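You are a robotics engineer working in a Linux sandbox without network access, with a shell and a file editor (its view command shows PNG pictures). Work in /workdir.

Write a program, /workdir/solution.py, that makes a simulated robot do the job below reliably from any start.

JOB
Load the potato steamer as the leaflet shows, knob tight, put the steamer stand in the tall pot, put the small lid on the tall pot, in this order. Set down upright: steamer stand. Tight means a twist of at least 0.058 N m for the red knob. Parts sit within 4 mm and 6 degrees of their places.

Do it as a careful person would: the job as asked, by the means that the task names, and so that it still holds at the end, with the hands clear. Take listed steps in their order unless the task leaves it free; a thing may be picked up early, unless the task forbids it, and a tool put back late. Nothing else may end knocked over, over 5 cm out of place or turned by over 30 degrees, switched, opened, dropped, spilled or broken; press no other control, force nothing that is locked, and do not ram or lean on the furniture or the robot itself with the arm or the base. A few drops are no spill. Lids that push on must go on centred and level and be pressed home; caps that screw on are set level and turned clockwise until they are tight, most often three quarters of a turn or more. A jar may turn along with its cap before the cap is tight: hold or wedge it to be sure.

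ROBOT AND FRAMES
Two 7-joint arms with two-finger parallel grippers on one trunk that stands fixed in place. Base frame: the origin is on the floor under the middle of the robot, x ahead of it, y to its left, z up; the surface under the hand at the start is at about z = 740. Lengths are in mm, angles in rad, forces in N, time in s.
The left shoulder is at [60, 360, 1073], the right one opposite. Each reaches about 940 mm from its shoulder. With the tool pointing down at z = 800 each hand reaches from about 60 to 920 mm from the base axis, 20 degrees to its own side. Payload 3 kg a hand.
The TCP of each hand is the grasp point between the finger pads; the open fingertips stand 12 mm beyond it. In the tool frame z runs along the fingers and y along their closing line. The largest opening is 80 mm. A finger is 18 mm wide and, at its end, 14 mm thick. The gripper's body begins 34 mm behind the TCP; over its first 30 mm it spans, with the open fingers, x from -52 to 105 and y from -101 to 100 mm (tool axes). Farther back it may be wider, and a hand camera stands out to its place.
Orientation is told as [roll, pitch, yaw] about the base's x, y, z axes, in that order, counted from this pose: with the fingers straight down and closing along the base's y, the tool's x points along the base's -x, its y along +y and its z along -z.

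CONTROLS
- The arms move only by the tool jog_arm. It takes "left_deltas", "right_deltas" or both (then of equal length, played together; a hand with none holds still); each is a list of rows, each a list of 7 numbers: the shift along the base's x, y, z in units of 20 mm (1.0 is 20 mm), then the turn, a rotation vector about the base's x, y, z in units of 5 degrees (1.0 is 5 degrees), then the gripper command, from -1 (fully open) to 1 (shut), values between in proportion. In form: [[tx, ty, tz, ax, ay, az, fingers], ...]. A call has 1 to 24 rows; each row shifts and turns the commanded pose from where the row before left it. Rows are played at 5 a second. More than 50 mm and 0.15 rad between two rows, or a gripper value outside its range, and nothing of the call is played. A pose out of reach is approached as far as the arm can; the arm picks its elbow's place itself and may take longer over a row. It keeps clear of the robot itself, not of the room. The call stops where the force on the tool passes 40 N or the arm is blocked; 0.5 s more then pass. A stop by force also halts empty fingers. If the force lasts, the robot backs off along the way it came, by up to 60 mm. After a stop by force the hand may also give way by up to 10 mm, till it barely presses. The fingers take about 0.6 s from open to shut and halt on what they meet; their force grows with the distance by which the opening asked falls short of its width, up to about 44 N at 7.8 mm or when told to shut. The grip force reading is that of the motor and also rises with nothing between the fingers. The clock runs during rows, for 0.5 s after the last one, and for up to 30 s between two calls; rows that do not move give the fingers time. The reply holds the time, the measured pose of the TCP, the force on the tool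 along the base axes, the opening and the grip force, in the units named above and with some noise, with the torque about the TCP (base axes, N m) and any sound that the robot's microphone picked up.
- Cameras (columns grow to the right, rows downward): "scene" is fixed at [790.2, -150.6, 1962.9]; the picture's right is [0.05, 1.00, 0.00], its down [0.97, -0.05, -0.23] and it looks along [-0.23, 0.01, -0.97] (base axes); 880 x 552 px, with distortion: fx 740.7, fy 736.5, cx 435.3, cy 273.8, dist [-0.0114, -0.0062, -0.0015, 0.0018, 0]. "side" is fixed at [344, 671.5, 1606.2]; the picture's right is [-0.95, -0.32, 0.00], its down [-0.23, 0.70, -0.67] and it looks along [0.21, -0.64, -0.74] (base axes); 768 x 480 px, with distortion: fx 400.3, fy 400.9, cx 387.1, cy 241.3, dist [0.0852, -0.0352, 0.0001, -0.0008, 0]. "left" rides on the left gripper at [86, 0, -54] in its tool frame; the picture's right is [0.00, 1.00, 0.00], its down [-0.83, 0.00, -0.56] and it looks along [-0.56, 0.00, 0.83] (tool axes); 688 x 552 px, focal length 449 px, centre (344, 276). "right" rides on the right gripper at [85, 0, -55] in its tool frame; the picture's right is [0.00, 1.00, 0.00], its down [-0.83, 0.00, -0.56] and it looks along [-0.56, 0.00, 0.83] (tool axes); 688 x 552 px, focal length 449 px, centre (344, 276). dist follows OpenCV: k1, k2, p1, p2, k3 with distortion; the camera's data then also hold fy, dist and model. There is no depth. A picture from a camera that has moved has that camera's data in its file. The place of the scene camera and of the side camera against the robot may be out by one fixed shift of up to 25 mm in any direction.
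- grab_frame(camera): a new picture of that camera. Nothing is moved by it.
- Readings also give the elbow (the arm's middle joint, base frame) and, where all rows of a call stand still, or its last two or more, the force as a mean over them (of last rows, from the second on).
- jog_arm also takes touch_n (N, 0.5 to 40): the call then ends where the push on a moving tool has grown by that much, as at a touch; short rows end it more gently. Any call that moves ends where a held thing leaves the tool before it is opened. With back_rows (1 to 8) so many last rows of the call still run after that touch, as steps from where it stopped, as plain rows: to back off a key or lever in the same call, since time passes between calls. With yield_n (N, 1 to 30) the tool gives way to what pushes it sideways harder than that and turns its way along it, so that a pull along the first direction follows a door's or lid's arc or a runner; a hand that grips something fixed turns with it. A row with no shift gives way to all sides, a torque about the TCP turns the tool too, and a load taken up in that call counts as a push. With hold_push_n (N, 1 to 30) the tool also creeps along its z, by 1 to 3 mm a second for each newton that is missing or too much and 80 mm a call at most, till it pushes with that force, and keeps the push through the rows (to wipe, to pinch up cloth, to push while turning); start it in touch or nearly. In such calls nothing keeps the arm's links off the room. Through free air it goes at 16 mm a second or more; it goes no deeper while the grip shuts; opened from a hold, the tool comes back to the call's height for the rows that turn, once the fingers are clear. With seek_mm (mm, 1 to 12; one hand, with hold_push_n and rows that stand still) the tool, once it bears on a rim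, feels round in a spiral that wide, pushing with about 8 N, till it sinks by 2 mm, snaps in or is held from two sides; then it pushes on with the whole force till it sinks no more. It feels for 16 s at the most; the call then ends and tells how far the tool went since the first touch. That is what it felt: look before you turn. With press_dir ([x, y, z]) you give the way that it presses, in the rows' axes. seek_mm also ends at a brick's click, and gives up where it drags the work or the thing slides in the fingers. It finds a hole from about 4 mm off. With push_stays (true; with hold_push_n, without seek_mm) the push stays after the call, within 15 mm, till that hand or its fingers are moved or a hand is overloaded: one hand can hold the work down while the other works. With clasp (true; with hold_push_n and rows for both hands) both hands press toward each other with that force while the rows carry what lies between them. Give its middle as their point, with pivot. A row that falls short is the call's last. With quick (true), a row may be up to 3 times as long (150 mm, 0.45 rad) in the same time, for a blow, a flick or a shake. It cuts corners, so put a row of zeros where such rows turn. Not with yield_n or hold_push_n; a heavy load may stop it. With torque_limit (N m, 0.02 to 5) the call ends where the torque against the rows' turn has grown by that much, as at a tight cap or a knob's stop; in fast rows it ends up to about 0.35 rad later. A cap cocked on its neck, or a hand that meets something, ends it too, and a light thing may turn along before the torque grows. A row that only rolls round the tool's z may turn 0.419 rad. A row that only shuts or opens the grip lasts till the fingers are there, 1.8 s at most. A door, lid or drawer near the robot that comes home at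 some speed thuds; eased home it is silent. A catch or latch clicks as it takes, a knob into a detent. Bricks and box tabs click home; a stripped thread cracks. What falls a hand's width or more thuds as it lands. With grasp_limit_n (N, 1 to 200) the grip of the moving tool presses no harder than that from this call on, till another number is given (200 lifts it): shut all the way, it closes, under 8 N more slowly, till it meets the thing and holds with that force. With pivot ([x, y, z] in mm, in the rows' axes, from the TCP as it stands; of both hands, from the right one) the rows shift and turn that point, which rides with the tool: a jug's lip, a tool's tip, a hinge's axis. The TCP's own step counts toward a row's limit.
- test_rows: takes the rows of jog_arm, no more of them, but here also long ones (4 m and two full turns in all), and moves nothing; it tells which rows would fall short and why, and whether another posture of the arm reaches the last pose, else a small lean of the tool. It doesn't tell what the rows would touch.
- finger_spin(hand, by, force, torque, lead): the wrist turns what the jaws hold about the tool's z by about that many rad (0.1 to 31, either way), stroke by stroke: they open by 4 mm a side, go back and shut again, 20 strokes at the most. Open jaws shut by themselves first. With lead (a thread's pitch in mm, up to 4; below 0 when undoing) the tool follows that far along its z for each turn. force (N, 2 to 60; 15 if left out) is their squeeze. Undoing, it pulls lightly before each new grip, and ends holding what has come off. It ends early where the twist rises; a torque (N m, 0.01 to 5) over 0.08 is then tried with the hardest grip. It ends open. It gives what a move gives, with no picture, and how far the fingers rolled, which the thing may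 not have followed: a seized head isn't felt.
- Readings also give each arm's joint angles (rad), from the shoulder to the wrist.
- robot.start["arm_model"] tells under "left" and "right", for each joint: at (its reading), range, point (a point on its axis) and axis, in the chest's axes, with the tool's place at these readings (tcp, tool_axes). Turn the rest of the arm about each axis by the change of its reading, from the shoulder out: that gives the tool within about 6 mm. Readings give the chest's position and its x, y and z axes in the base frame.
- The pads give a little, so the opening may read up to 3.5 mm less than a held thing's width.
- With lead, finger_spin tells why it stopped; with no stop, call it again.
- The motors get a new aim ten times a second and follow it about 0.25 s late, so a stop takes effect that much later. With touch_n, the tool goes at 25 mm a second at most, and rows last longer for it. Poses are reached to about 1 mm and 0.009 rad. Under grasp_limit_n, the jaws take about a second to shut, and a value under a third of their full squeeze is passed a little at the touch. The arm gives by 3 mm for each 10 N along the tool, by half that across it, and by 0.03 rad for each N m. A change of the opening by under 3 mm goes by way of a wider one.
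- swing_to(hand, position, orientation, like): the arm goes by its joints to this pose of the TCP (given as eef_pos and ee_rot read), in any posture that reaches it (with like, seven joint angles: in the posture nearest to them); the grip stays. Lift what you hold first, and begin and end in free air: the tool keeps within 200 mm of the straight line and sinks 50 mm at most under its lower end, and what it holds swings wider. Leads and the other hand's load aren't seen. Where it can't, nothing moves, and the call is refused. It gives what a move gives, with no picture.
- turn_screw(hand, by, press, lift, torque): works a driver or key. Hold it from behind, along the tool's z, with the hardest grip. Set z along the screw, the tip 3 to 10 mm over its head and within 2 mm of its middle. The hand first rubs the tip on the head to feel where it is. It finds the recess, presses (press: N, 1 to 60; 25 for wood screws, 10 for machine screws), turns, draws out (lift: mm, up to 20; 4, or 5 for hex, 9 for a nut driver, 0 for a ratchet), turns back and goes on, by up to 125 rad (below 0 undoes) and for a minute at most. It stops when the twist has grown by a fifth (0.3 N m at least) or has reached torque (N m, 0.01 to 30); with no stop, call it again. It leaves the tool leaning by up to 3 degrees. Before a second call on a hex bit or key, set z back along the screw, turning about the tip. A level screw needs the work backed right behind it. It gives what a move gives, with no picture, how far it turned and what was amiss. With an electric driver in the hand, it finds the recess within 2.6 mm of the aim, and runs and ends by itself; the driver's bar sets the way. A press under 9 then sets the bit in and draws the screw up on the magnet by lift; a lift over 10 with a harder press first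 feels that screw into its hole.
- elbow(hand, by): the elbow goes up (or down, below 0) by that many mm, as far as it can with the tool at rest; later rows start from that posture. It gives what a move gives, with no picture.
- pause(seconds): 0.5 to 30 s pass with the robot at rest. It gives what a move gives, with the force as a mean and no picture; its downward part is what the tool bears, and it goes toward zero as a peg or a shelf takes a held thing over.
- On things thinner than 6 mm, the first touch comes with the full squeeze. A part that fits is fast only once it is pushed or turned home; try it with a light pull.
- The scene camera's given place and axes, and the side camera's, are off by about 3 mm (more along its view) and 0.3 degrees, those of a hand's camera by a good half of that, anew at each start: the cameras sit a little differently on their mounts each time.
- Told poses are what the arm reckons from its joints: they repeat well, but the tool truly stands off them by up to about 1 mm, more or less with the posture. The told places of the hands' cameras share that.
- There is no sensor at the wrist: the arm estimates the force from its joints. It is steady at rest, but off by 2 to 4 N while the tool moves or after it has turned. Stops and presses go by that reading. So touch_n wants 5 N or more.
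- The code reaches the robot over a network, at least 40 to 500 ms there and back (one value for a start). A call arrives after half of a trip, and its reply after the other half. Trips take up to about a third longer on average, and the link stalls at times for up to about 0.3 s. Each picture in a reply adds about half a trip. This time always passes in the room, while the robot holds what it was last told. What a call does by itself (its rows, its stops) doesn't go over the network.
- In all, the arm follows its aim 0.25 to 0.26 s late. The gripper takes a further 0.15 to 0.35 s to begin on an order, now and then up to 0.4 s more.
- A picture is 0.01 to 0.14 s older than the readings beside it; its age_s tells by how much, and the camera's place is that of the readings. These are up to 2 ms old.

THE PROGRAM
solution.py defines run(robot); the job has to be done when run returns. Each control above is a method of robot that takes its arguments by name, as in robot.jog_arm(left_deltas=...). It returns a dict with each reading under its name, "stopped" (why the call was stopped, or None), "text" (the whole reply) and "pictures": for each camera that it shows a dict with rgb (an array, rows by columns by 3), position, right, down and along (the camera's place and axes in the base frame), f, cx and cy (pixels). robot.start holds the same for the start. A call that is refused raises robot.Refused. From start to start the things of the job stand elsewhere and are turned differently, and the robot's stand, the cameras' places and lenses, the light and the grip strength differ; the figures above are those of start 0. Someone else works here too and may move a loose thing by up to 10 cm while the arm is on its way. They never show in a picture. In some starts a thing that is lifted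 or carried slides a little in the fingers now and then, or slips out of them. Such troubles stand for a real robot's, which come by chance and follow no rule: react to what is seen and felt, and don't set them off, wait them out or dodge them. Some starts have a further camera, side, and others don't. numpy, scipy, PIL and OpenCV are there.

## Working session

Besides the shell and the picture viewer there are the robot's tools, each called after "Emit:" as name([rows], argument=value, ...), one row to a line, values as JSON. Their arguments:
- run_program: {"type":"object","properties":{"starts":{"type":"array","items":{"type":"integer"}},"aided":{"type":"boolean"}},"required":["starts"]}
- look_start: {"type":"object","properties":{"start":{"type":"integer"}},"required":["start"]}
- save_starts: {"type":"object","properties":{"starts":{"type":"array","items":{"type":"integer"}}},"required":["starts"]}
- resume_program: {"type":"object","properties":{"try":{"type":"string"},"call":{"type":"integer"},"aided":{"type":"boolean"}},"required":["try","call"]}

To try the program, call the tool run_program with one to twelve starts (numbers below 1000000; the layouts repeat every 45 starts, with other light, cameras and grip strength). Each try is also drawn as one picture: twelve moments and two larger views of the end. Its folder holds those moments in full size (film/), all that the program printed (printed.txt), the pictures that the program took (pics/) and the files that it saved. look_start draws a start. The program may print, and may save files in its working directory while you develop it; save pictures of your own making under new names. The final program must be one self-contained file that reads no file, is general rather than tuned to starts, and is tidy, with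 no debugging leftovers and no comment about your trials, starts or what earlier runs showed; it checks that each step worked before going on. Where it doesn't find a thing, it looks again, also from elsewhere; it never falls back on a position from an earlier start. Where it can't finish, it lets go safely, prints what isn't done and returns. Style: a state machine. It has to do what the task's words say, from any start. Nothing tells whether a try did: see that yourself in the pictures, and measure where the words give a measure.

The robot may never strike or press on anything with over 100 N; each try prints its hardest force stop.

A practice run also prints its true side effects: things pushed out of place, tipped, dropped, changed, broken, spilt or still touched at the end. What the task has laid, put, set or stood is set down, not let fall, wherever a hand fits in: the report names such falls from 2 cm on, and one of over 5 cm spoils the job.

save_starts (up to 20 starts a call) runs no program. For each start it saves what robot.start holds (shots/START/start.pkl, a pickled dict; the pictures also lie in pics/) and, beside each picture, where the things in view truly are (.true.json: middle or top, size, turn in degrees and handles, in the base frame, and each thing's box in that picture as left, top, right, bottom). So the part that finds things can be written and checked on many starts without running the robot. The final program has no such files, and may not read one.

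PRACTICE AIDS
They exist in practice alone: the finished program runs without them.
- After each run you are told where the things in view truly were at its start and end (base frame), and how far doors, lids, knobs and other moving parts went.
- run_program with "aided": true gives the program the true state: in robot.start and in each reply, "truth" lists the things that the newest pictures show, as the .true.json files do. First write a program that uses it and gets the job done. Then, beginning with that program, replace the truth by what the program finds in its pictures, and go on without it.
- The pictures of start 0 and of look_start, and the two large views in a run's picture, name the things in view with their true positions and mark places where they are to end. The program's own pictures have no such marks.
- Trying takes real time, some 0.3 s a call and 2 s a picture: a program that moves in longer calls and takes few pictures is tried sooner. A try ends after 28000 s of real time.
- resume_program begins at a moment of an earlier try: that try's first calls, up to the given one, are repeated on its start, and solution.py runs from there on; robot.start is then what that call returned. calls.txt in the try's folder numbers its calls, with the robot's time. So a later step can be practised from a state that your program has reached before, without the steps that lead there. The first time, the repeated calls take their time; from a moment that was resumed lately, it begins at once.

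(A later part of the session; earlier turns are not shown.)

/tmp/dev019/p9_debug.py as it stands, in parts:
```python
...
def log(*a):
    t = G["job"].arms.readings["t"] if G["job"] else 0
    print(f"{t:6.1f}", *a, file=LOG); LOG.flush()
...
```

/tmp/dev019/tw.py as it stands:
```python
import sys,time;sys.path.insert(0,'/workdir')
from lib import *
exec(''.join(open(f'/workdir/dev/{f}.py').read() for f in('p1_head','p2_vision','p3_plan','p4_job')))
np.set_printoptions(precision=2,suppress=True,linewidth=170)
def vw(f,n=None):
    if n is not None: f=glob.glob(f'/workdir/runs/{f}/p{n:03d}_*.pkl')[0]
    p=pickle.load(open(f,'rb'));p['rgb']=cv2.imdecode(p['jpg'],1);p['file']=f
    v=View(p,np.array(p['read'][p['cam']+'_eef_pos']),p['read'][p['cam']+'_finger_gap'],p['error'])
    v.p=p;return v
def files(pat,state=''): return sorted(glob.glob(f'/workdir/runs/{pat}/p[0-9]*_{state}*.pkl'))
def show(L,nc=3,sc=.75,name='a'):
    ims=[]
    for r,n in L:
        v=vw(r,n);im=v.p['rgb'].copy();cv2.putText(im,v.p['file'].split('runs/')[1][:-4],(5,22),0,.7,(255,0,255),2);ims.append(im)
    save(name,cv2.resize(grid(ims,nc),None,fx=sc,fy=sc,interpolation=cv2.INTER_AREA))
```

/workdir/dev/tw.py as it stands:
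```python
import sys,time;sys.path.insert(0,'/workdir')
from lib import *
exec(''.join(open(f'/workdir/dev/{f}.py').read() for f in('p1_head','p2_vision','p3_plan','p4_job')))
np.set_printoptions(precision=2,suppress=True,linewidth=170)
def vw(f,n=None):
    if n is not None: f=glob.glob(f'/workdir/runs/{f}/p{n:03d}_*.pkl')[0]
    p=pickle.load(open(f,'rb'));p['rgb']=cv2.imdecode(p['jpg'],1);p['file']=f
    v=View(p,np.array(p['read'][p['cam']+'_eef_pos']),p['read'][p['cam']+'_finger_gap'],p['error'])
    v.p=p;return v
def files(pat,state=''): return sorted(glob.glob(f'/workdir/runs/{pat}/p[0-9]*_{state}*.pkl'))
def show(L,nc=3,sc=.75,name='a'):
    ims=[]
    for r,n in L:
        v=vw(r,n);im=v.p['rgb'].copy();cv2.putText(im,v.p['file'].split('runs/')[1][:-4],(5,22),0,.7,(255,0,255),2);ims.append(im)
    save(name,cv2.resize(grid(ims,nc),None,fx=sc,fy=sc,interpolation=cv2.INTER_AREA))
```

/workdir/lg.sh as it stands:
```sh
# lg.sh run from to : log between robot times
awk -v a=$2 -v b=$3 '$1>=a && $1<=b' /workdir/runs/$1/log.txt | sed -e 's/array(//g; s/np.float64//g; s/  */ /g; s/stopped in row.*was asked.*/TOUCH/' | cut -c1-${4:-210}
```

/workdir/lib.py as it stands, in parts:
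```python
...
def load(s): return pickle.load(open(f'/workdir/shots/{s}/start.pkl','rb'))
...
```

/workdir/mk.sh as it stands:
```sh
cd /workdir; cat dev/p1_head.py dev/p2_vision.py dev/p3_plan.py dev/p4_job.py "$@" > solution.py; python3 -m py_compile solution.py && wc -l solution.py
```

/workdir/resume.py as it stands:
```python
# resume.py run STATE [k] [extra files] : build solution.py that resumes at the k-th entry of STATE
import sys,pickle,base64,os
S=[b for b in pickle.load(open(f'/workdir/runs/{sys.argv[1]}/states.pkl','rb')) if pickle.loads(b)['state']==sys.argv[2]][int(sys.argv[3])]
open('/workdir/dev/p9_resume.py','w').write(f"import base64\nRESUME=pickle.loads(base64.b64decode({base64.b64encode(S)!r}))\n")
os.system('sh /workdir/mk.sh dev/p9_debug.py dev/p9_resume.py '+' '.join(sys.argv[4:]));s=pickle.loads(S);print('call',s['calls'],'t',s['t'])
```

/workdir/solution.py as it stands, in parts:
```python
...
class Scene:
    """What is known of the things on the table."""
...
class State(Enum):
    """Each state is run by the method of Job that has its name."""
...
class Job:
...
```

```bash
cd /workdir && cat > dev/t33.py <<'E'
import re,glob,sys,numpy as np
np.set_printoptions(precision=1,suppress=True,linewidth=170)
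for f in sorted(sum([glob.glob('/workdir/runs/'+a+'/log.txt') for a in sys.argv[1:]],[])):
    L=open(f).read().replace('np.float64','').replace('array','np.array')
    if 'True, False)' not in L or '== TAKE_KNOB' not in L: continue
    def cups(l): return np.array([np.hypot(*c[1]) for c in eval(l.split('cups')[1])])
    def tr(l):
        T=eval(l.split('truth')[1]); s=[t for t in T if t[0]=='stand'][0]
        return [(round(float(np.hypot(t[1]-s[1],t[2]-s[2])-43)),t[5]) for t in sorted(T,key=lambda t:t[3]) if t[0]=='potato']
    a=L.split('== TAKE_KNOB')[0].split('\n');b=L.split('True, False)')[1].split('\n')
    print(f.split('/')[-2].replace('_start',' ').ljust(8),cups([l for l in a if 'cups' in l][-1]),cups([l for l in b if 'cups' in l][0]),str(tr([l for l in b if 'truth' in l][0])).replace(', ',',').replace('),(',' ') if 'truth' in L else '')
E
python3 dev/t33.py '026*' '028*'; sh lg.sh 028_start1244 845 926 170 | grep -v "look\|truth"
```

```text
026 136  [1.4 1.2 1.4] [1.6 0.9 0.6] [(-2,14 1,0 0,0 -3,16 -1,0 1,0 0,0 0,15 -2,0)]
026 185  [2.  0.2 0.7] [3.9 2.4 0.9] [(1,0 1,0 0,0 -2,32 0,0 0,0 1,14 -2,18 -1,0)]
026 231  [1.8 0.6 2.5] [1.1 1.  2. ] [(0,0 -1,0 1,0 0,0 -1,0 1,0 -1,0 -1,0 1,0)]
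026 279  [2.1 0.3 2.7] [3.8 0.1 2.8] [(-1,0 1,0 1,0 0,0 2,0 1,0 -2,0 3,15 -1,16)]
026 325  [0.7 0.3 2.4] [3.6 0.5 4. ] [(0,0 1,0 1,0 -1,32 4,21 0,0 -2,0 2,19 -2,19)]
026 381  [1.1 1.6 1.4] [0.9 1.5 1.5] [(0,15 1,0 2,0 2,42 0,64 0,0 0,0 0,0 0,0)]
026 427  [0.6 1.6 1.1] [2.7 2.9 2.4] [(-3,15 1,0 0,0 -1,28 2,14 0,0 1,15 -1,43 0,20)]
026 473  [1.9 0.4 0.4] [2.8 0.5 4.4] [(-3,31 1,0 0,0 0,32 2,0 0,0 -1,24 -1,0 2,16)]
026 519  [1.4 2.5 1.6] [1.2 2.8 2.4] [(1,0 1,0 1,0 0,42 0,0 1,0 0,0 0,0 1,0)]
026 565  [0.1 1.3 1.6] [1.8 1.9 1.7] [(2,15 2,22 -2,18 2,27 -3,15 3,19 0,32 -2,0 -1,0)]
026 611  [0.7 1.  1.1] [2.3 1.6 2. ] [(-1,0 0,0 3,12 -2,12 1,0 0,0 1,32 2,15 1,29)]
026 658  [2.2 1.1 2. ] [1.8 2.5 2.1] [(2,0 1,0 1,0 -2,15 -1,0 1,0 2,14 2,0 -1,20)]
028 1043 [0.9 0.9 0.8] [2.5 3.2 1.6] [(1,30 -1,0 0,0 -3,15 1,0 0,0 -3,0 -2,23 2,25)]
028 1091 [2.  2.7 0.2] [2.5 1.6 3.1] [(1,15 1,0 0,0 -4,12 5,14 -1,0 1,166 -2,0 -2,12)]
028 1183 [1.9 2.4 0.5] [2.1 1.4 2.6] [(1,32 0,24 -1,0 0,17 -1,0 -2,15 0,28 1,30 1,28)]
028 1244 [0.5 0.9 1.2] [3.8 3.5 3.5] [(-1,32 0,43 -3,64 1,26 -2,0 0,0 1,13 4,20 3,16)]
028 900  [1.1 0.2 1.1] [3.9 0.2 2.2] [(0,0 1,0 0,14 0,15 2,0 0,0 1,23 -1,15 -1,13)]
028 947  [1.5 1.8 0.2] [2.1 2.5 3. ] [(0,15 -2,11 1,0 0,51 -1,0 1,0 -2,25 1,28 1,19)]
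028 994  [1.4 0.7 1.5] [1.5 1.  2.9] [(0,0 2,0 2,0 -3,43 1,4 2,0 -2,15 1,0 2,17)]
 845.1 pl4 l 3 [ 686.2 -19.3 904. 0.1 0.1 -210.4] F [-6.5, -8.3, 2.0] 0.76 gap 46.2 0.1 [ -3 56 51 77 -44 67 -158] 
 846.3 find_plates [686.8 -19.1 844. ] [([687.3, -18.9, 843.4]), 0.64, (70.2), (0.3), 'err', [0.3, 0.1]))]
 850.0 pl4 l 13 [686.9 -19.9 904.1 0.2 0.1 58.3] F [-0.7, 0.7, 1.1] -0.14 gap 46.2 0.0 [25 44 8 79 -6 58 93] 
 852.2 pl4 l 2 [687.2 -19.6 904.2 0.3 0.1 57.9] F [1.2, 0.8, 0.3] -0.17 gap 29.7 7.5 [25 44 8 79 -6 58 92] 
 854.0 pl4 l 3 [687.2 -19.6 904.2 0.2 0.1 57.9] F [-2.0, 2.4, 7.0] -0.13 gap 29.0 25.4 [25 44 8 79 -6 58 92] 
 857.1 pl4 l 12 [ 687.5 -19.6 903.1 0.2 0.2 -209.7] F [-8.0, -5.2, 9.3] 0.53 gap 29.0 26.1 [ -3 56 50 77 -44 67 -158] 
 859.1 pl4 l 3 [ 687.5 -19.6 903.1 0.2 0.3 -209.8] F [-6.6, -6.9, 2.4] 0.7 gap 46.2 0.0 [ -3 56 50 77 -44 67 -158] 
 860.3 find_plates [687.3 -18.9 844. ] [([686.8, -18.9, 842.9]), 0.6, (70.4), (0.5), 'err', [-0.2, 0.1]))]
 864.0 pl4 l 13 [687.2 -19.2 902.6 0.1 0.2 58. ] F [-1.1, -0.2, 0.6] -0.04 gap 46.2 0.0 [25 44 8 79 -6 58 92] 
 866.5 pl4 l 2 [687.6 -19.4 902.7 0.1 0.2 57.6] F [-0.8, -0.3, 0.9] 0.02 gap 29.7 4.0 [25 44 8 79 -6 58 92] 
 867.8 pl4 l 3 [687.7 -19.4 902.6 0.1 0.2 57.6] F [-3.6, 1.0, 7.5] -0.07 gap 29.0 25.7 [25 44 8 79 -6 58 92] 
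 870.9 pl4 l 12 [ 687. -19.6 901.6 0.2 0.2 -209.6] F [-7.8, -5.4, 10.6] 0.75 gap 29.0 25.3 [ -3 56 50 77 -44 67 -158] 
 873.0 pl4 l 3 [ 687. -19.6 901.6 0.2 0.3 -209.8] F [-5.5, -7.5, 3.7] 0.67 gap 45.9 0.1 [ -3 56 50 77 -44 67 -158] 
 874.1 find_plates [686.8 -18.9 844. ] [([686.9, -18.9, 843.1]), 0.62, (70.5), (0.6), 'err', [-0.1, 0.1]))]
 877.8 pl4 l 13 [687.2 -18.8 902.6 -0.1 0.1 58. ] F [-0.6, -0.5, 0.8] -0.06 gap 45.9 0.1 [25 43 8 79 -6 58 92] 
 880.1 pl4 l 2 [687.3 -19.2 902.6 -0.1 0.1 57.6] F [0.7, -0.1, 1.0] 0.09 gap 29.4 4.4 [25 43 8 79 -6 58 92] 
 881.4 pl4 l 3 [687.7 -19.3 902.4 -0.1 0.1 57.6] F [-2.8, 1.9, 8.2] 0.03 gap 29.0 25.7 [25 44 8 79 -6 58 92] 
 884.5 pl4 l 12 [ 686.8 -19.3 901.7 0.1 0.1 -210.3] F [-5.5, -5.4, 11.8] 0.63 gap 29.0 25.7 [ -3 56 51 77 -44 67 -158] 
 886.4 pl4 l 3 [ 686.8 -19.1 901.7 0.1 0.2 -210.3] F [-5.3, -7.7, 3.4] 0.85 gap 45.9 0.0 [ -3 56 51 77 -44 67 -158] 
 887.5 find_plates [686.9 -18.9 844. ] [([686.8, -18.9, 843. ]), 0.62, (70.4), (0.8), 'err', [-0.2, 0.1]))]
 891.2 pl4 l 13 [687. -18.8 902.1 0.2 0.3 58.3] F [-0.4, -1.5, 0.7] 0.07 gap 45.9 0.1 [25 44 8 79 -6 58 92] 
 893.7 pl4 l 2 [687.2 -19.1 902.1 0.2 0.3 57.9] F [0.5, -0.9, 1.0] 0.08 gap 29.4 3.8 [25 44 8 79 -6 58 92] 
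 895.0 pl4 l 3 [687.2 -19.1 902. 0.2 0.3 57.9] F [-1.1, 0.8, 5.0] 0.06 gap 29.0 26.0 [25 44 8 79 -6 58 92] 
 896.1 find_plates [686.8 -18.9 844. ] [([687. , -19.2, 842.9]), 0.65, (70.0), (0.4), 'err', [ 0. , -0.2]))]
 899.5 pl4 l 12 [687.3 -19.2 902. 0.2 0.2 35.7] F [-2.6, -0.9, 4.7] 0.11 gap 29.0 25.8 [23 44 11 79 -9 58 72] 
 900.7 find_plates [687. -19.2 844. ] [([687.2, -19.2, 842.7]), 0.59, (70.1), (0.7), 'err', [ 0.2, -0.2]))]
 904.1 pl4 l 12 [687.3 -19.3 901.9 0.1 0.2 13.4] F [-2.1, -1.6, 4.3] 0.13 gap 29.0 26.0 [ 20 45 15 79 -12 59 51] 
 905.3 find_plates [687.2 -19.2 844. ] [([686.9, -19.4, 842.9]), 0.62, (71.2), (0.5), 'err', [-0.1, -0.4]))]
 908.7 pl4 l 12 [687.2 -19.4 901.9 0.1 0.1 -8.5] F [-3.9, -2.1, 5.9] 0.5 gap 29.0 26.3 [ 18 45 18 78 -15 59 30] 
 909.9 find_plates [686.9 -19.4 844. ] [([686.8, -19.2, 842.8]), 0.6, (70.4), (0.4), 'err', [-0.2, -0.2]))]
 913.3 pl4 l 12 [687.4 -20.3 901.8 0.1 -0.1 -31.3] F [-3.3, -5.1, 5.6] 0.43 gap 29.0 26.0 [ 15 46 22 79 -18 59 9] 
 914.5 find_plates [686.8 -19.2 844. ] [([686.8, -20.1, 843.1]), 0.54, (59.4), (0.0), 'err', [-0.2, -1.1]))]
 918.0 pl4 l 12 [686.8 -19.5 901.5 0. -0.1 -53.7] F [-4.4, -4.5, 7.0] 0.61 gap 29.0 25.9 [ 12 47 27 79 -23 60 -11] 
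 919.1 find_plates [686.8 -20.1 844. ] [([686.3, -19.3, 843. ]), 0.56, (42.9), (0.4), 'err', [-0.7, -0.3]))]
 919.1 find_knobs [686.8 -19.5 895.5] []
 919.1 find_knobs [686.8 -19.5 889.5] []
 919.1 find_knobs [686.8 -19.5 901.5] [([684.7, -17.7, 901.5]), 0.81, (0.0), (0.0), 'err', [-2.3, 1.3]))]
 919.1 knob z 900.9 tcp [686.8 -19.5 901.5]
 920.9 pl4 l 3 [686.8 -19.5 901.5 0. -0.1 -53.8] F [-5.2, -3.1, 10.2] 0.55 gap 29.0 26.6 [ 12 47 27 79 -23 60 -11] 
 923.4 pl4 l 3 [686.8 -19.5 901.5 0. -0.1 -53.8] F [-3.8, -5.2, 1.6] 0.36 gap 46.2 0.1 [ 12 47 27 79 -23 60 -11] 
 925.2 pl4 l 5 [686.9 -19. 951.3 0. -0.1 -53.8] F [-3.7, -4.3, 1.4] 0.27 gap 46.2 0.0 [ 11 43 28 77 -21 65 -12] 
 925.2 == INSPECT_STAND (3, 0, True, False)
```

```bash
cd /workdir && cat dev/t11.py | head -30; cat > dev/t34.py <<'E'
import re,glob,sys,pickle,numpy as np
from collections import Counter
C=Counter();N=Counter()
for d in sorted(sum([glob.glob('/workdir/runs/'+a) for a in sys.argv[1:]],[])):
    last={};out=[];k=0
    for f in sorted(glob.glob(d+'/p[0-9]*.pkl')):
        p=pickle.load(open(f,'rb'));st=f.split('/')[-1][5:-4]
        if st=='TIGHTEN_KNOB': st='T%d'%k;k+=1
        T=p['truth'];s=[t for t in T if 'stand' in t['name']]
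        if not s: continue
        s=s[0]
        for t in T:
            if 'scrub' in t['name'] and np.hypot(*(np.array(t['centre'])-s['centre'])[:2])<55 and t['centre'][2]<870:
                dd=np.array(t['centre'])-s['centre'];a=np.degrees(np.arctan2(dd[1],dd[0]))-s['yaw']
                tier=round((dd[2]+42)/42)
                key=next((q for q in last if q[0]==tier and abs((q[1]-a+180)%360-180)<40),(tier,a))
                if key in last and abs(last[key]-t['tilt'])>6: out.append(f"{st}/{tier}:{last[key]}>{t['tilt']}");C[st]+=1
                last[key]=t['tilt']
    print(d.split('start')[1],' '.join(o for o in out if o[0]=='T' and o[1]!='A' or 'KNOB' in o)[:260])
print(C)
E
python3 dev/t34.py '026*' 028_start1244 028_start1091
```

```text
exec(open('/workdir/dev/tw.py').read())
def ld(f): return pickle.load(open(f,'rb'))
def state(T):
    S=[t for t in T if 'stand' in t['name']]
    if not S: return
    S=S[0];P=sorted([t for t in T if 'plate' in t['name'] and apart(t['centre'],S['centre'])<5],key=lambda t:t['centre'][2]);o=[]
    for p in P:
        cups=np.array(p['centre'])+43*heading(p['yaw']+90+CUP_ANGLES)
        o.append(f"{p['yaw']%120:.0f}:"+','.join(f"{apart(cups,t['centre']).min():.1f}" for t in T if 'scrub' in t['name'] and apart(t['centre'],S['centre'])<70 and abs(t['centre'][2]-p['centre'][2]+4)<12))
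    return f"S{S['yaw']%120:.0f} "+' '.join(o)
if __name__=='__main__':
  for run in sys.argv[1:]:
    last=''
    for f in files(run):
        st=f.split('/')[-1][5:-4]
        if st!=last and st in('TAKE_KNOB','TAKE_STAND','TAKE_LID'): print(run,st[5:],state(ld(f)['truth']))
        last=st
136 T7/1:0>16 T7/0:0>13
185 T1/2:0>15 T1/1:10>0 T1/0:0>8 T4/2:0>12 T9/0:8>0
231 
279 
325 T3/2:10>0 T4/2:0>8 T4/2:0>11 T4/2:0>12 T5/2:8>18 T5/2:11>0
381 
427 T0/0:0>9 T0/1:0>24 T0/2:29>37 T0/2:0>17 T1/1:0>7 T2/1:7>0 T3/2:0>14 T4/1:0>11
473 T0/2:0>7 T0/2:0>21 T1/2:7>0 T2/2:0>15
519 
565 T2/0:0>17 T2/1:0>15 T2/1:0>25 T2/2:0>11 T2/1:0>16 T2/2:0>16 T5/2:13>0 T6/2:14>0
611 T2/1:0>11 T3/1:0>14 T3/1:11>0 T4/1:14>0 T4/2:0>19 T4/1:0>10 T4/1:0>9 T4/2:0>22 T5/1:9>0 T5/2:0>15 T6/1:0>9 T6/0:0>12 T7/1:9>0
658 
1091 T2/1:0>13 T2/2:154>166 T2/2:0>12 T2/1:0>10 T2/1:0>13 T3/1:13>0
1244 
Counter({'INSPECT_STAND': 27, 'T2': 14, 'SURVEY': 11, 'T4': 10, 'T0': 6, 'T1': 5, 'T3': 5, 'T5': 5, 'T7': 3, 'T6': 3, 'T9': 1, 'INSPECT_POT': 1})
```

```bash
cd /workdir && python3 dev/t11.py $(cd runs; ls -d 026_*) | grep -v STAND | sed 's/026_start//'; sh lg.sh 026_start611 0 2000 150 | awk '/== SET_KNOB/{f=1} f' | grep -v "look\|truth\|find_" | head -60
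```

```text
136 KNOB S17 90:1.8,1.0,0.6 90:0.0,0.9,0.9 92:0.5,0.6,2.1
136 LID S86 39:1.8,2.1,1.8 39:3.2,1.5,1.0 40:1.2,0.9,2.8
185 KNOB S30 87:2.0,1.5,1.0 84:2.5,0.6,1.8 87:0.3,0.6,2.6
185 LID S115 52:1.4,0.4,0.5 49:1.7,1.2,0.7 52:1.8,2.8,3.7
231 KNOB S27 93:2.0,0.6,1.0 93:0.4,0.3,0.8 91:0.8,0.9,3.0
231 LID S9 74:1.9,1.1,0.5 75:1.2,0.6,1.6 72:0.9,0.2,3.2
279 KNOB S29 87:0.3,0.6,0.9 88:0.5,1.3,1.3 89:1.9,1.0,2.7
279 LID S1 60:0.6,0.9,1.4 60:0.9,2.0,0.9 61:1.6,1.8,3.3
325 KNOB S77 91:0.2,0.4,1.2 84:1.8,3.2,0.9 90:2.7,1.0,1.7
325 LID S46 60:0.9,0.6,2.0 53:1.5,2.6,0.9 60:1.4,2.3,2.5
381 KNOB S29 92:0.5,1.3,2.0 93:1.1,1.7,1.6 93:0.6,0.3,1.0
381 LID S6 68:1.1,1.5,2.4 69:1.0,2.8,0.6 69:1.1,1.0,1.8
427 KNOB S36 91:1.4,0.4,0.2 91:0.6,0.2,0.8 92:2.1,1.0,0.5
427 LID S6 60:1.4,2.3,0.6 60:1.9,1.0,2.8 61:1.9,2.0,3.4
473 KNOB S87 89:1.9,2.7,1.2 88:1.1,2.0,1.3 90:1.3,1.7,1.4
473 LID S102 103:1.7,2.0,0.7 102:0.1,1.3,1.6 104:1.6,2.2,1.8
473 LID S102 103:1.7,2.0,0.7 102:0.1,1.3,1.6 104:1.6,2.2,1.8
519 KNOB S30 91:1.6,2.2,1.2 91:1.2,1.0,0.4 92:1.0,1.8,1.8
519 LID S3 64:1.4,2.6,2.3 64:1.0,0.4,0.4 64:1.0,1.7,2.2
565 KNOB S30 89:1.0,0.9,2.8 91:1.0,2.4,0.9 89:0.6,1.2,1.0
565 LID S19 78:3.5,3.0,3.0 80:3.4,2.5,3.5 78:1.1,2.0,1.1
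611 KNOB S30 91:2.5,0.6,1.9 92:1.7,1.3,1.1 92:0.2,1.8,1.1
611 LID S67 8:1.2,0.9,2.2 8:2.2,2.2,1.2 8:1.6,2.5,1.4
658 KNOB S33 91:1.9,1.3,2.2 91:0.9,1.0,2.2 91:2.4,2.0,2.7
658 LID S6 64:2.3,1.8,1.7 64:2.1,0.7,1.7 64:2.3,2.7,2.0
 540.0 == SET_KNOB (3, 0, False, False)
 547.4 move l 29 [645.8 58.7 984.3 0.2 0. 61.6] F [-8.1, -1.8, -2.3] -0.07 gap 29.1 30.8 [ 40 25 -14 99 7 58 85] 
 548.6 knob z 975.1 tcp [645.8 58.7 984.1]
 550.0 move l 2 [643.6 58.6 933.8 -0.3 -0.2 61.6] F [-10.2, -3.1, -0.2] -0.14 gap 29.1 31.0 [ 39 28 -14 102 8 51 84] 
 550.9 move l 1 [644. 58.2 927.1 -0.1 0.2 61.7] F [-9.3, -2.8, -0.9] -0.12 gap 29.1 30.8 [ 39 28 -13 102 8 51 84] 
 552.9 feel l 10 [644.4 57.9 921. 0.4 0. 61.6] F [1.0, -1.2, -0.1] 0.12 gap 29.1 30.6 [ 39 29 -13 101 8 51 84] TOUCH
 554.1 move l 3 [644.4 58.3 926.9 0.3 0. 61.6] F [0.9, 1.2, -2.3] -0.06 gap 29.1 31.0 [ 39 29 -13 101 8 52 84] 
 555.0 move l 1 [644. 56.7 933.8 -0.1 0.2 61.6] F [1.1, -0.3, -1.9] -0.14 gap 29.1 30.4 [ 39 28 -13 101 8 52 84] 
 555.9 move l 1 [642. 57.3 927.6 0.2 -0.5 61.6] F [0.4, -0.7, 0.4] 0.11 gap 29.1 31.3 [ 40 28 -14 102 8 51 85] 
 557.9 feel l 10 [642.9 56.6 921.1 -0.1 0.2 61.7] F [-1.6, 0.2, -0.3] 0.07 gap 29.1 30.9 [ 39 29 -13 102 8 50 84] TOUCH
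 559.2 move l 3 [642.9 56.8 926.8 -0.1 0.2 61.6] F [-0.9, 0.1, -3.3] -0.07 gap 29.1 30.9 [ 39 28 -13 102 8 51 84] 
 560.0 move l 1 [645.5 59.8 934. -0.1 0.2 61.7] F [-0.3, 0.2, -3.6] -0.12 gap 29.1 31.3 [ 39 28 -13 101 8 52 84] 
 560.9 move l 1 [644.5 60.3 927.3 0.1 -0.5 61.1] F [-0.5, -0.2, -0.8] 0.02 gap 29.1 31.5 [ 39 28 -13 102 8 51 84] 
 563.5 feel l 10 [644.1 60.8 914. 0.1 0.1 61.7] F [1.7, 0.1, -0.3] 0.05 gap 29.1 30.9 [ 39 30 -13 102 8 50 83] TOUCH
 564.8 press l 3 [644.4 60.6 914. 0.2 0.1 61.6] F [-2.3, 2.8, 6.9] -0.03 gap 29.1 31.0 [ 39 30 -13 102 8 50 83] 
 564.8 == TIGHTEN_KNOB (3, 0, False, False)
 566.9 let_go l 3 [644.2 60.7 913.9 0.2 0.1 61.7] F [1.1, 0.0, 0.0] 0.06 gap 46.2 0.1 [ 39 30 -13 102 8 50 83] 
 571.6 grip_knob_anew l 13 [642.8 58.7 908.5 0.1 0.1 61.6] F [0.2, 1.6, -1.0] -0.07 gap 46.2 0.0 [ 39 30 -13 102 9 49 84] 
 574.3 grip l 2 [643. 58.6 908.6 0.1 0.1 61.6] F [1.0, 0.8, -1.0] -0.06 gap 29.8 8.0 [ 39 30 -13 102 9 49 84] 
 575.6 press l 3 [643.1 58.6 908.5 0.1 0.1 61.7] F [-2.0, 1.8, 7.0] -0.05 gap 29.4 29.7 [ 39 30 -13 102 9 49 84] 
 578.6 turn_knob l 12 [ 645.1 59. 908. -0.1 0.3 -206.1] F [15.6, 3.7, 10.8] 0.07 gap 29.4 29.2 [ -3 35 35 101 -25 51 -164] 
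 580.7 let_go l 3 [ 645.4 59.1 908. -0.1 0.3 -206. ] F [11.4, 4.7, 2.5] -0.07 gap 46.4 0.0 [ -3 35 35 101 -25 51 -164] 
 585.6 grip_knob_anew l 13 [642. 57.3 907.8 -0.1 0.2 61.5] F [1.0, 0.4, -1.1] -0.09 gap 46.4 0.0 [ 36 30 -10 103 7 48 85] 
 589.1 grip l 2 [642.4 57.5 908. 0. 0. 61.2] F [2.2, 0.1, -2.1] -0.08 gap 29.6 6.3 [ 36 30 -10 102 7 49 85] 
 590.4 press l 3 [642.8 57.3 907.8 0. 0. 61.2] F [3.0, -1.5, 6.2] -0.05 gap 29.1 30.4 [ 36 30 -10 102 7 49 85] 
 593.5 turn_knob l 12 [ 644.3 58.2 907.8 -0.3 0.4 -206.1] F [13.4, 4.6, 11.4] -0.08 gap 29.1 29.5 [ -4 35 35 101 -25 51 -163] 
 595.6 let_go l 3 [ 644.8 58.2 907.7 -0.2 0.3 -206.3] F [11.0, 5.5, 2.5] -0.07 gap 46.2 0.0 [ -4 35 35 101 -25 52 -164] 
 600.4 grip_knob_anew l 13 [641.9 58.1 905.1 -0.1 0.1 61.8] F [0.9, 0.4, 0.0] -0.06 gap 46.2 0.0 [ 36 30 -10 103 7 48 85] 
 604.1 grip l 2 [642.2 57.4 905.4 -0.2 0.1 61.4] F [3.0, 0.1, 2.6] -0.14 gap 29.3 6.0 [ 36 30 -10 103 7 48 85] 
 605.9 press l 3 [643.2 57.6 905.2 -0.2 0.2 61.4] F [3.8, 0.9, 6.6] -0.06 gap 29.0 30.2 [ 36 30 -10 102 7 48 85] 
 608.9 turn_knob l 12 [ 643.7 58. 905. -0.3 0.7 -206. ] F [14.3, 5.6, 10.6] -0.17 gap 29.0 30.3 [ -4 35 36 102 -26 51 -163] 
 611.0 let_go l 3 [ 643.9 58.1 905.3 -0.3 0.6 -205.9] F [11.0, 4.6, 2.0] -0.03 gap 46.0 0.0 [ -4 35 36 102 -26 51 -163] 
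 615.8 grip_knob_anew l 13 [643.7 56.8 905. 0.1 0.2 61.6] F [0.4, 0.5, -0.1] -0.03 gap 46.0 0.1 [ 36 30 -9 102 7 48 85] 
 618.5 grip l 2 [643.6 56.7 904.9 0.1 0.2 61.2] F [0.5, -0.5, 0.2] -0.06 gap 29.4 5.7 [ 36 30 -9 102 6 48 85] 
 620.2 press l 3 [643.6 56.7 904.8 0. 0.2 61.2] F [-0.1, 0.8, 5.8] -0.05 gap 28.9 29.3 [ 36 30 -9 102 6 48 85] 
 623.3 turn_knob l 12 [ 645.3 55.8 904.7 -0.2 0.5 -206.5] F [15.0, 3.2, 10.1] 0.01 gap 28.9 29.4 [ -4 36 36 101 -27 52 -163] 
 625.4 let_go l 3 [ 645.2 55.6 904.8 -0.2 0.4 -206.4] F [10.3, 4.5, 1.4] -0.11 gap 45.9 0.1 [ -4 36 36 101 -27 52 -163] 
 630.2 grip_knob_anew l 13 [643.3 54.8 903.8 0. 0.3 61.5] F [0.4, 1.8, 0.6] -0.18 gap 45.9 0.0 [ 36 30 -9 102 6 48 85] 
 632.8 grip l 2 [643.3 54.7 904. 0. 0.3 61.1] F [0.8, -0.6, -0.8] -0.06 gap 29.7 5.2 [ 36 30 -9 102 6 48 85] 
 634.1 press l 3 [644.2 54.7 903.4 0.2 0.3 61. ] F [2.2, -1.0, 5.6] -0.15 gap 28.9 29.2 [ 36 30 -9 101 6 49 85] 
 637.1 turn_knob l 12 [ 645.4 55.3 903.1 0. 0.3 -206.3] F [15.0, 4.3, 9.7] -0.11 gap 28.9 29.0 [ -6 37 38 100 -28 52 -162] 
 639.0 let_go l 3 [ 645.4 55.4 903.2 0. 0.2 -206.3] F [11.4, 5.2, 2.4] -0.07 gap 45.9 0.0 [ -6 37 38 101 -28 52 -162] 
 643.8 grip_knob_anew l 13 [642.4 53.7 903.5 0.3 0.2 61.4] F [2.3, 1.8, -0.2] -0.02 gap 45.9 0.1 [ 35 30 -8 102 5 49 86] 
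 646.1 grip l 2 [641.9 53.8 904.6 0.2 0.2 61. ] F [3.4, -0.5, -0.9] -0.07 gap 29.8 4.2 [ 35 30 -8 102 5 49 85] 
 647.3 press l 3 [642.7 53.2 903.8 0.3 0.2 61. ] F [2.7, -1.2, 7.5] -0.15 gap 29.1 28.4 [ 34 30 -8 101 5 49 85] 
 650.5 turn_knob l 12 [ 643.7 52.8 903.7 0. 0.1 -206.3] F [13.9, 2.6, 11.1] -0.11 gap 29.1 28.4 [ -6 37 39 100 -29 53 -161] 
 652.8 let_go l 3 [ 643.3 52.6 903.8 -0.1 0.2 -206.3] F [10.1, 4.6, 1.8] -0.07 gap 46.1 0.1 [ -6 37 39 101 -29 52 -161] 
 657.6 grip_knob_anew l 13 [640.8 52.1 902.4 -0.1 0.1 60.8] F [1.4, 0.9, -1.2] -0.05 gap 46.1 0.1 [ 34 30 -7 102 5 48 86] 
 660.2 grip l 2 [641.2 52.3 902.5 -0.1 0.1 60.7] F [1.2, -0.3, -1.3] 0.02 gap 29.8 5.0 [ 34 30 -7 102 5 48 86] 
 661.5 press l 3 [641.5 52.3 902.3 0. 0.1 60.8] F [1.1, 0.3, 6.7] -0.02 gap 29.1 29.3 [ 34 30 -7 102 5 48 86] 
 664.6 turn_knob l 12 [ 641.9 52.6 901.9 -0.1 0.4 -207.1] F [13.3, 3.6, 9.9] -0.05 gap 29.1 28.7 [ -7 37 40 101 -30 52 -161] 
 666.7 let_go l 3 [ 642.5 52.4 902. -0.1 0.4 -207.1] F [11.1, 4.9, 2.4] -0.04 gap 46.1 0.0 [ -7 37 40 101 -30 52 -161] 
 671.5 grip_knob_anew l 13 [640.5 52.7 903.4 0.2 0. 61.4] F [2.3, 1.8, 0.1] -0.09 gap 46.1 0.1 [ 34 30 -6 102 4 48 87] 
 674.0 grip l 2 [641.2 52.5 903.3 0. 0.2 61.1] F [2.7, -0.8, -0.3] 0.01 gap 29.7 6.3 [ 34 30 -6 102 5 48 86] 
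 675.7 press l 3 [641.5 52.1 903. -0.1 0.2 61.2] F [4.7, 0.8, 6.0] -0.04 gap 29.1 29.2 [ 34 30 -6 102 5 48 86] 
 678.8 turn_knob l 12 [ 642. 52.5 902.4 0. 0.4 -206.8] F [12.8, 3.9, 9.0] -0.05 gap 29.1 28.9 [ -7 38 40 101 -30 52 -161] 
 680.9 let_go l 3 [ 642.4 52.5 902.4 0.1 0.3 -206.7] F [9.7, 3.7, 1.5] -0.09 gap 46.2 0.1 [ -7 38 40 101 -30 52 -161] 
 685.7 grip_knob_anew l 13 [641.2 51.4 901.7 0.2 0.2 61.2] F [0.1, 1.2, 0.1] -0.1 gap 46.2 0.2 [ 33 30 -6 102 4 48 87] 
 688.4 grip l 2 [641.2 51.1 901.6 0.3 0.2 60.8] F [1.3, 0.7, -0.8] -0.09 gap 29.6 7.2 [ 33 30 -6 102 4 48 86] 
 689.6 press l 3 [641.2 51.1 901.6 0.3 0.2 60.8] F [-0.6, 2.0, 3.1] -0.07 gap 28.9 28.6 [ 33 30 -6 102 4 48 86] 
```

```bash
cd /workdir && echo "Scene.knob_set = True" > dev/x5.py && python3 resume.py 028_start1244 INSPECT_POT 0 dev/x5.py
```

```text
1755 solution.py
call 600 t 1127.0
```

Emit:
resume_program(try="028_start1244", call=600, aided=true)

```text
start 1244: the program ran to its end; ended at 1187 s after 36 calls; force stops 0; side effects: none; picture: runs/029_start1244/film.png
truly, at the start (base frame, mm): steamer stand middle [689.0, -19.0, 819.0], turned -90.0 degrees; steaming plate middle [572.0, 342.0, 765.0], turned -104.0 degrees; scrubbed potato middle [803.0, -86.0, 754.0], turned 130.0 degrees; scrubbed potato middle [545.0, -181.0, 758.0], turned -124.0 degrees; scrubbed potato middle [632.0, -343.0, 754.0], turned 76.0 degrees; steaming plate middle [656.0, 149.0, 765.0], turned 2.0 degrees; scrubbed potato middle [586.0, -70.0, 754.0], turned -107.0 degrees; scrubbed potato middle [840.0, 9.0, 754.0], turned 165.0 degrees; scrubbed potato middle [635.0, -265.0, 758.0], turned 108.0 degrees; steaming plate middle [762.0, 338.0, 765.0], turned -90.0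 degrees; scrubbed potato middle [550.0, -9.0, 754.0], turned 1.0 degrees; scrubbed potato middle [528.0, -346.0, 754.0], turned -87.0 degrees; scrubbed potato middle [572.0, -123.0, 754.0], turned 80.0 degrees; red knob middle [834.0, 223.0, 757.0], turned 134.0 degrees; tall pot middle [685.0, -492.0, 824.0], turned -82.0 degrees; small lid middle [820.0, -240.0, 771.0], turned -90.0 degrees
truly, at the end (base frame, mm): steamer stand middle [684.0, -492.0, 823.0], turned -117.0 degrees; steaming plate middle [684.0, -492.0, 869.0], turned -47.0 degrees; scrubbed potato middle [695.0, -537.0, 781.0], turned 176.0 degrees; scrubbed potato middle [693.0, -535.0, 823.0], turned 138.0 degrees; scrubbed potato middle [694.0, -533.0, 864.0], turned -112.0 degrees; steaming plate middle [684.0, -492.0, 785.0], turned -45.0 degrees; scrubbed potato middle [641.0, -482.0, 823.0], turned -167.0 degrees; scrubbed potato middle [643.0, -481.0, 780.0], turned -148.0 degrees; scrubbed potato middle [642.0, -479.0, 864.0], turned 72.0 degrees; steaming plate middle [684.0, -491.0, 827.0], turned -164.0 degrees; scrubbed potato middle [714.0, -459.0, 822.0], turned -25.0 degrees; scrubbed potato middle [715.0, -464.0, 864.0], turned -53.0 degrees; scrubbed potato middle [715.0, -463.0, 780.0], turned 88.0 degrees; red knob middle [684.0, -492.0, 903.0], turned 71.0 degrees; tall pot middle [685.0, -493.0, 824.0], turned -82.0 degrees; small lid middle [685.0, -494.0, 932.0], turned -90.0 degrees
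The steamer is loaded and in the pot, and the lid is on.
```

```bash
cd /workdir && cat > resume.py <<'E'
# resume.py run[,run...] STATE k [extra files] : build solution.py that resumes at the k-th entry of STATE
import sys,pickle,base64,os
A=[]
for r in sys.argv[1].split(','):
    S=[b for b in pickle.load(open(f'/workdir/runs/{r}/states.pkl','rb')) if pickle.loads(b)['state']==sys.argv[2]][int(sys.argv[3])]
    s=pickle.loads(S);print(r,'call',s['calls'],'t',s['t']);A.append(base64.b64encode(S))
open('/workdir/dev/p9_resume.py','w').write(f"""import base64
_run0=run
def run(robot):
    global RESUME
    RESUME=min((pickle.loads(base64.b64decode(a)) for a in {A!r}),key=lambda s:abs(s['t']-robot.start['t']))
    _run0(robot)
""")
os.system('sh /workdir/mk.sh dev/p9_debug.py dev/p9_resume.py '+' '.join(sys.argv[4:]))
E
cat > dev/x6.py <<'E'
Scene.knob_set = True
_tk6 = Job.turn_knob
def tk6(self, rows, step):
    if step > 10: return _tk6(self, 2 * rows, step / 2)
    return _tk6(self, rows, step)
Job.turn_knob = tk6
def stop(self): return State.FINISH
Job.take_stand = stop; Job.centre_potato = stop; Job.finish = stop
E
python3 resume.py 026_start565,026_start611,026_start427 TIGHTEN_KNOB 0 dev/x6.py
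```

```text
1766 solution.py
026_start565 call 322 t 564.2
026_start611 call 320 t 564.8
026_start427 call 314 t 591.3
```

Emit:
resume_program(try="026_start565", call=322, aided=true)

```text
start 565: the program ran to its end; ended at 736 s after 86 calls; force stops 0; side effects: none; picture: runs/030_start565/film.png
truly, at the start (base frame, mm): steamer stand middle [695.0, 60.0, 819.0], turned -90.0 degrees; steaming plate middle [584.0, 432.0, 765.0], turned 1.0 degrees; scrubbed potato middle [790.0, 18.0, 754.0], turned 172.0 degrees; scrubbed potato middle [601.0, 46.0, 754.0], turned -103.0 degrees; scrubbed potato middle [562.0, 108.0, 754.0], turned -100.0 degrees; steaming plate middle [610.0, 245.0, 765.0], turned -90.0 degrees; scrubbed potato middle [541.0, -6.0, 754.0], turned -170.0 degrees; scrubbed potato middle [819.0, 98.0, 754.0], turned -138.0 degrees; scrubbed potato middle [616.0, -190.0, 758.0], turned 84.0 degrees; steaming plate middle [776.0, 310.0, 765.0], turned -1.0 degrees; scrubbed potato middle [666.0, -115.0, 758.0], turned 176.0 degrees; scrubbed potato middle [606.0, -60.0, 758.0], turned -125.0 degrees; scrubbed potato middle [508.0, -207.0, 754.0], turned -171.0 degrees; red knob middle [504.0, 305.0, 753.0], turned 177.0 degrees; tall pot middle [673.0, -398.0, 824.0], turned 61.0 degrees; small lid middle [820.0, -140.0, 771.0], turned -90.0 degrees
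truly, at the end (base frame, mm): steamer stand middle [688.0, 51.0, 819.0], turned -117.0 degrees; steaming plate middle [688.0, 51.0, 865.0], turned -59.0 degrees; scrubbed potato middle [647.0, 70.0, 777.0], turned 100.0 degrees; scrubbed potato middle [689.0, 7.0, 777.0], turned -22.0 degrees; scrubbed potato middle [649.0, 70.0, 819.0], turned -107.0 degrees; steaming plate middle [688.0, 51.0, 781.0], turned -59.0 degrees; scrubbed potato middle [722.0, 74.0, 819.0], turned -66.0 degrees; scrubbed potato middle [727.0, 74.0, 776.0], turned 133.0 degrees; scrubbed potato middle [689.0, 8.0, 860.0], turned 104.0 degrees; steaming plate middle [688.0, 51.0, 823.0], turned -56.0 degrees; scrubbed potato middle [724.0, 71.0, 860.0], turned 168.0 degrees; scrubbed potato middle [692.0, 9.0, 819.0], turned -171.0 degrees; scrubbed potato middle [648.0, 71.0, 860.0], turned -84.0 degrees; red knob middle [688.0, 51.0, 899.0], turned 103.0 degrees; tall pot middle [673.0, -398.0, 824.0], turned 61.0 degrees; small lid middle [820.0, -140.0, 771.0], turned -90.0 degrees
The knob is tight, with a twist of about 0.25 N m.
```

Emit:
resume_program(try="026_start611", call=320, aided=true)

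```text
start 611: the program ran to its end; ended at 745 s after 88 calls; force stops 0; side effects: none; picture: runs/031_start611/film.png
truly, at the start (base frame, mm): steamer stand middle [645.0, 60.0, 819.0], turned -90.0 degrees; steaming plate middle [547.0, 422.0, 765.0], turned -90.0 degrees; scrubbed potato middle [542.0, 9.0, 754.0], turned -7.0 degrees; scrubbed potato middle [514.0, -91.0, 758.0], turned 20.0 degrees; scrubbed potato middle [455.0, -303.0, 754.0], turned 21.0 degrees; steaming plate middle [597.0, 238.0, 765.0], turned 114.0 degrees; scrubbed potato middle [481.0, 0.0, 754.0], turned -16.0 degrees; scrubbed potato middle [518.0, 76.0, 754.0], turned -5.0 degrees; scrubbed potato middle [783.0, 48.0, 754.0], turned -45.0 degrees; steaming plate middle [707.0, 423.0, 765.0], turned -90.0 degrees; scrubbed potato middle [799.0, -12.0, 754.0], turned 73.0 degrees; scrubbed potato middle [602.0, -126.0, 758.0], turned 130.0 degrees; scrubbed potato middle [512.0, -202.0, 758.0], turned 18.0 degrees; red knob middle [747.0, 125.0, 753.0], turned 122.0 degrees; tall pot middle [633.0, -347.0, 824.0], turned -89.0 degrees; small lid middle [770.0, -140.0, 771.0], turned -90.0 degrees
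truly, at the end (base frame, mm): steamer stand middle [637.0, 47.0, 819.0], turned -133.0 degrees; steaming plate middle [637.0, 46.0, 865.0], turned -72.0 degrees; scrubbed potato middle [626.0, 4.0, 819.0], turned -31.0 degrees; scrubbed potato middle [676.0, 61.0, 860.0], turned -34.0 degrees; scrubbed potato middle [605.0, 73.0, 777.0], turned 9.0 degrees; steaming plate middle [637.0, 46.0, 781.0], turned 48.0 degrees; scrubbed potato middle [678.0, 60.0, 819.0], turned -50.0 degrees; scrubbed potato middle [604.0, 76.0, 819.0], turned -49.0 degrees; scrubbed potato middle [678.0, 59.0, 777.0], turned -149.0 degrees; steaming plate middle [637.0, 46.0, 823.0], turned 168.0 degrees; scrubbed potato middle [630.0, 3.0, 777.0], turned 105.0 degrees; scrubbed potato middle [629.0, 3.0, 860.0], turned 55.0 degrees; scrubbed potato middle [605.0, 72.0, 860.0], turned 23.0 degrees; red knob middle [637.0, 47.0, 899.0], turned 139.0 degrees; tall pot middle [633.0, -347.0, 824.0], turned -89.0 degrees; small lid middle [770.0, -140.0, 771.0], turned -90.0 degrees
The knob is tight, with a twist of about 0.23 N m.
```

```bash
cd /workdir; python3 dev/t34.py '030*' '031*'; sh lg.sh 030_start565 0 2000 150 | grep -v "look\|truth\|find_" | head -22
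```

```text
565 T2/2:0>17 T3/1:0>10 T4/1:10>0 T6/2:0>15
611 T2/2:0>15 T2/2:0>12
Counter({'T2': 3, 'T3': 1, 'T4': 1, 'T6': 1})
 564.2 == TIGHTEN_KNOB (3, 0, False, False)
 566.3 let_go l 3 [693.4 58.2 914.4 0. -0.1 63.6] F [0.9, -1.4, -0.3] 0.01 gap 46.1 0.0 [19 37 8 89 -6 54 92] 
 570.9 grip_knob_anew l 13 [693.9 59.3 907.8 0. -0.1 63.6] F [0.2, -1.1, -0.1] -0.03 gap 46.1 0.2 [19 37 8 89 -6 54 92] 
 573.3 grip l 2 [693.8 59.4 907.9 0. -0.1 63.6] F [0.1, -1.4, 0.1] -0.08 gap 29.5 6.7 [19 37 8 89 -6 54 92] 
 574.5 press l 3 [693.9 59.4 907.9 -0.1 -0.1 63.6] F [-2.2, -0.7, 7.0] -0.11 gap 29.3 23.5 [19 37 8 89 -6 54 92] 
 579.9 turn_knob l 24 [ 694.9 59.3 907.5 -0.1 0.3 -204. ] F [4.1, -1.7, 4.2] 0.8 gap 29.3 23.6 [ -13 51 52 87 -43 63 -156] 
 581.9 let_go l 3 [ 695. 59.3 907.5 -0.1 0.3 -204. ] F [1.8, -1.3, -0.9] 0.73 gap 46.3 0.1 [ -13 51 52 87 -43 63 -156] 
 586.6 grip_knob_anew l 13 [692. 57.5 907.8 -0.1 0.3 63.4] F [-0.2, -0.6, 0.6] -0.08 gap 46.3 0.0 [19 37 7 90 -5 53 92] 
 589.2 grip l 2 [692.6 57.8 908.1 -0.1 0.3 63.3] F [1.2, -1.4, 1.1] -0.1 gap 29.8 7.4 [19 37 7 90 -5 54 92] 
 590.9 press l 3 [693. 57.8 907.9 -0.2 0.3 63.3] F [2.4, -1.8, 5.7] 0.01 gap 29.5 23.3 [19 37 7 90 -5 53 92] 
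 596.3 turn_knob l 24 [ 693. 57.1 907.4 -0.4 0.2 -204.5] F [5.3, -0.6, 5.4] 0.63 gap 29.5 23.1 [ -13 51 51 87 -43 63 -156] 
 598.4 let_go l 3 [ 693.1 57.2 907.4 -0.4 0.1 -204.5] F [3.0, -0.2, -0.9] 0.72 gap 46.5 0.1 [ -13 51 51 87 -43 63 -156] 
 602.9 grip_knob_anew l 13 [691.8 56.5 908.5 -0.2 0.2 63.7] F [1.9, -0.4, -1.1] 0.01 gap 46.5 0.1 [20 37 7 90 -5 53 92] 
 605.3 grip l 2 [692.3 56.6 908.4 -0.2 0.2 63.4] F [2.4, -1.1, -0.8] 0.08 gap 29.8 7.4 [20 37 7 90 -5 54 92] 
 606.5 press l 3 [692.5 56.5 908.1 -0.2 0.2 63.4] F [2.4, -1.5, 6.1] -0.01 gap 29.5 23.2 [20 37 7 90 -5 54 92] 
 612.0 turn_knob l 24 [ 693. 56.6 907.7 -0.2 0.5 -204.3] F [5.8, 0.4, 8.6] 0.82 gap 29.5 23.4 [ -13 50 51 87 -43 63 -156] 
 614.0 let_go l 3 [ 693.8 56.6 907.8 -0.2 0.3 -204.3] F [2.9, -0.7, -0.8] 0.81 gap 45.5 0.1 [ -13 50 51 87 -43 63 -156] 
 618.8 grip_knob_anew l 13 [690.7 54.8 907.1 -0.1 -0.1 63.2] F [-0.5, -0.9, -0.3] 0.14 gap 45.5 0.0 [21 37 6 90 -5 53 92] 
 621.2 grip l 2 [690.7 55.2 907.2 -0.3 -0.1 63. ] F [1.9, -1.4, 0.6] 0.16 gap 30.0 7.4 [21 37 6 90 -5 53 92] 
 622.4 press l 3 [692.2 54.9 907. -0.1 0. 63. ] F [2.0, -1.9, 7.1] 0.13 gap 29.5 23.4 [21 37 6 89 -5 54 92] 
 627.8 turn_knob l 24 [ 692.6 55.1 906.5 -0.3 0.3 -204.3] F [4.7, 0.4, 6.4] 0.81 gap 29.5 23.6 [ -12 50 51 87 -43 63 -156] 
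 629.8 let_go l 3 [ 692.9 55.3 906.4 -0.2 0.3 -204.3] F [2.7, -0.6, -0.3] 0.73 gap 45.6 0.1 [ -12 50 51 87 -42 63 -156] 
```

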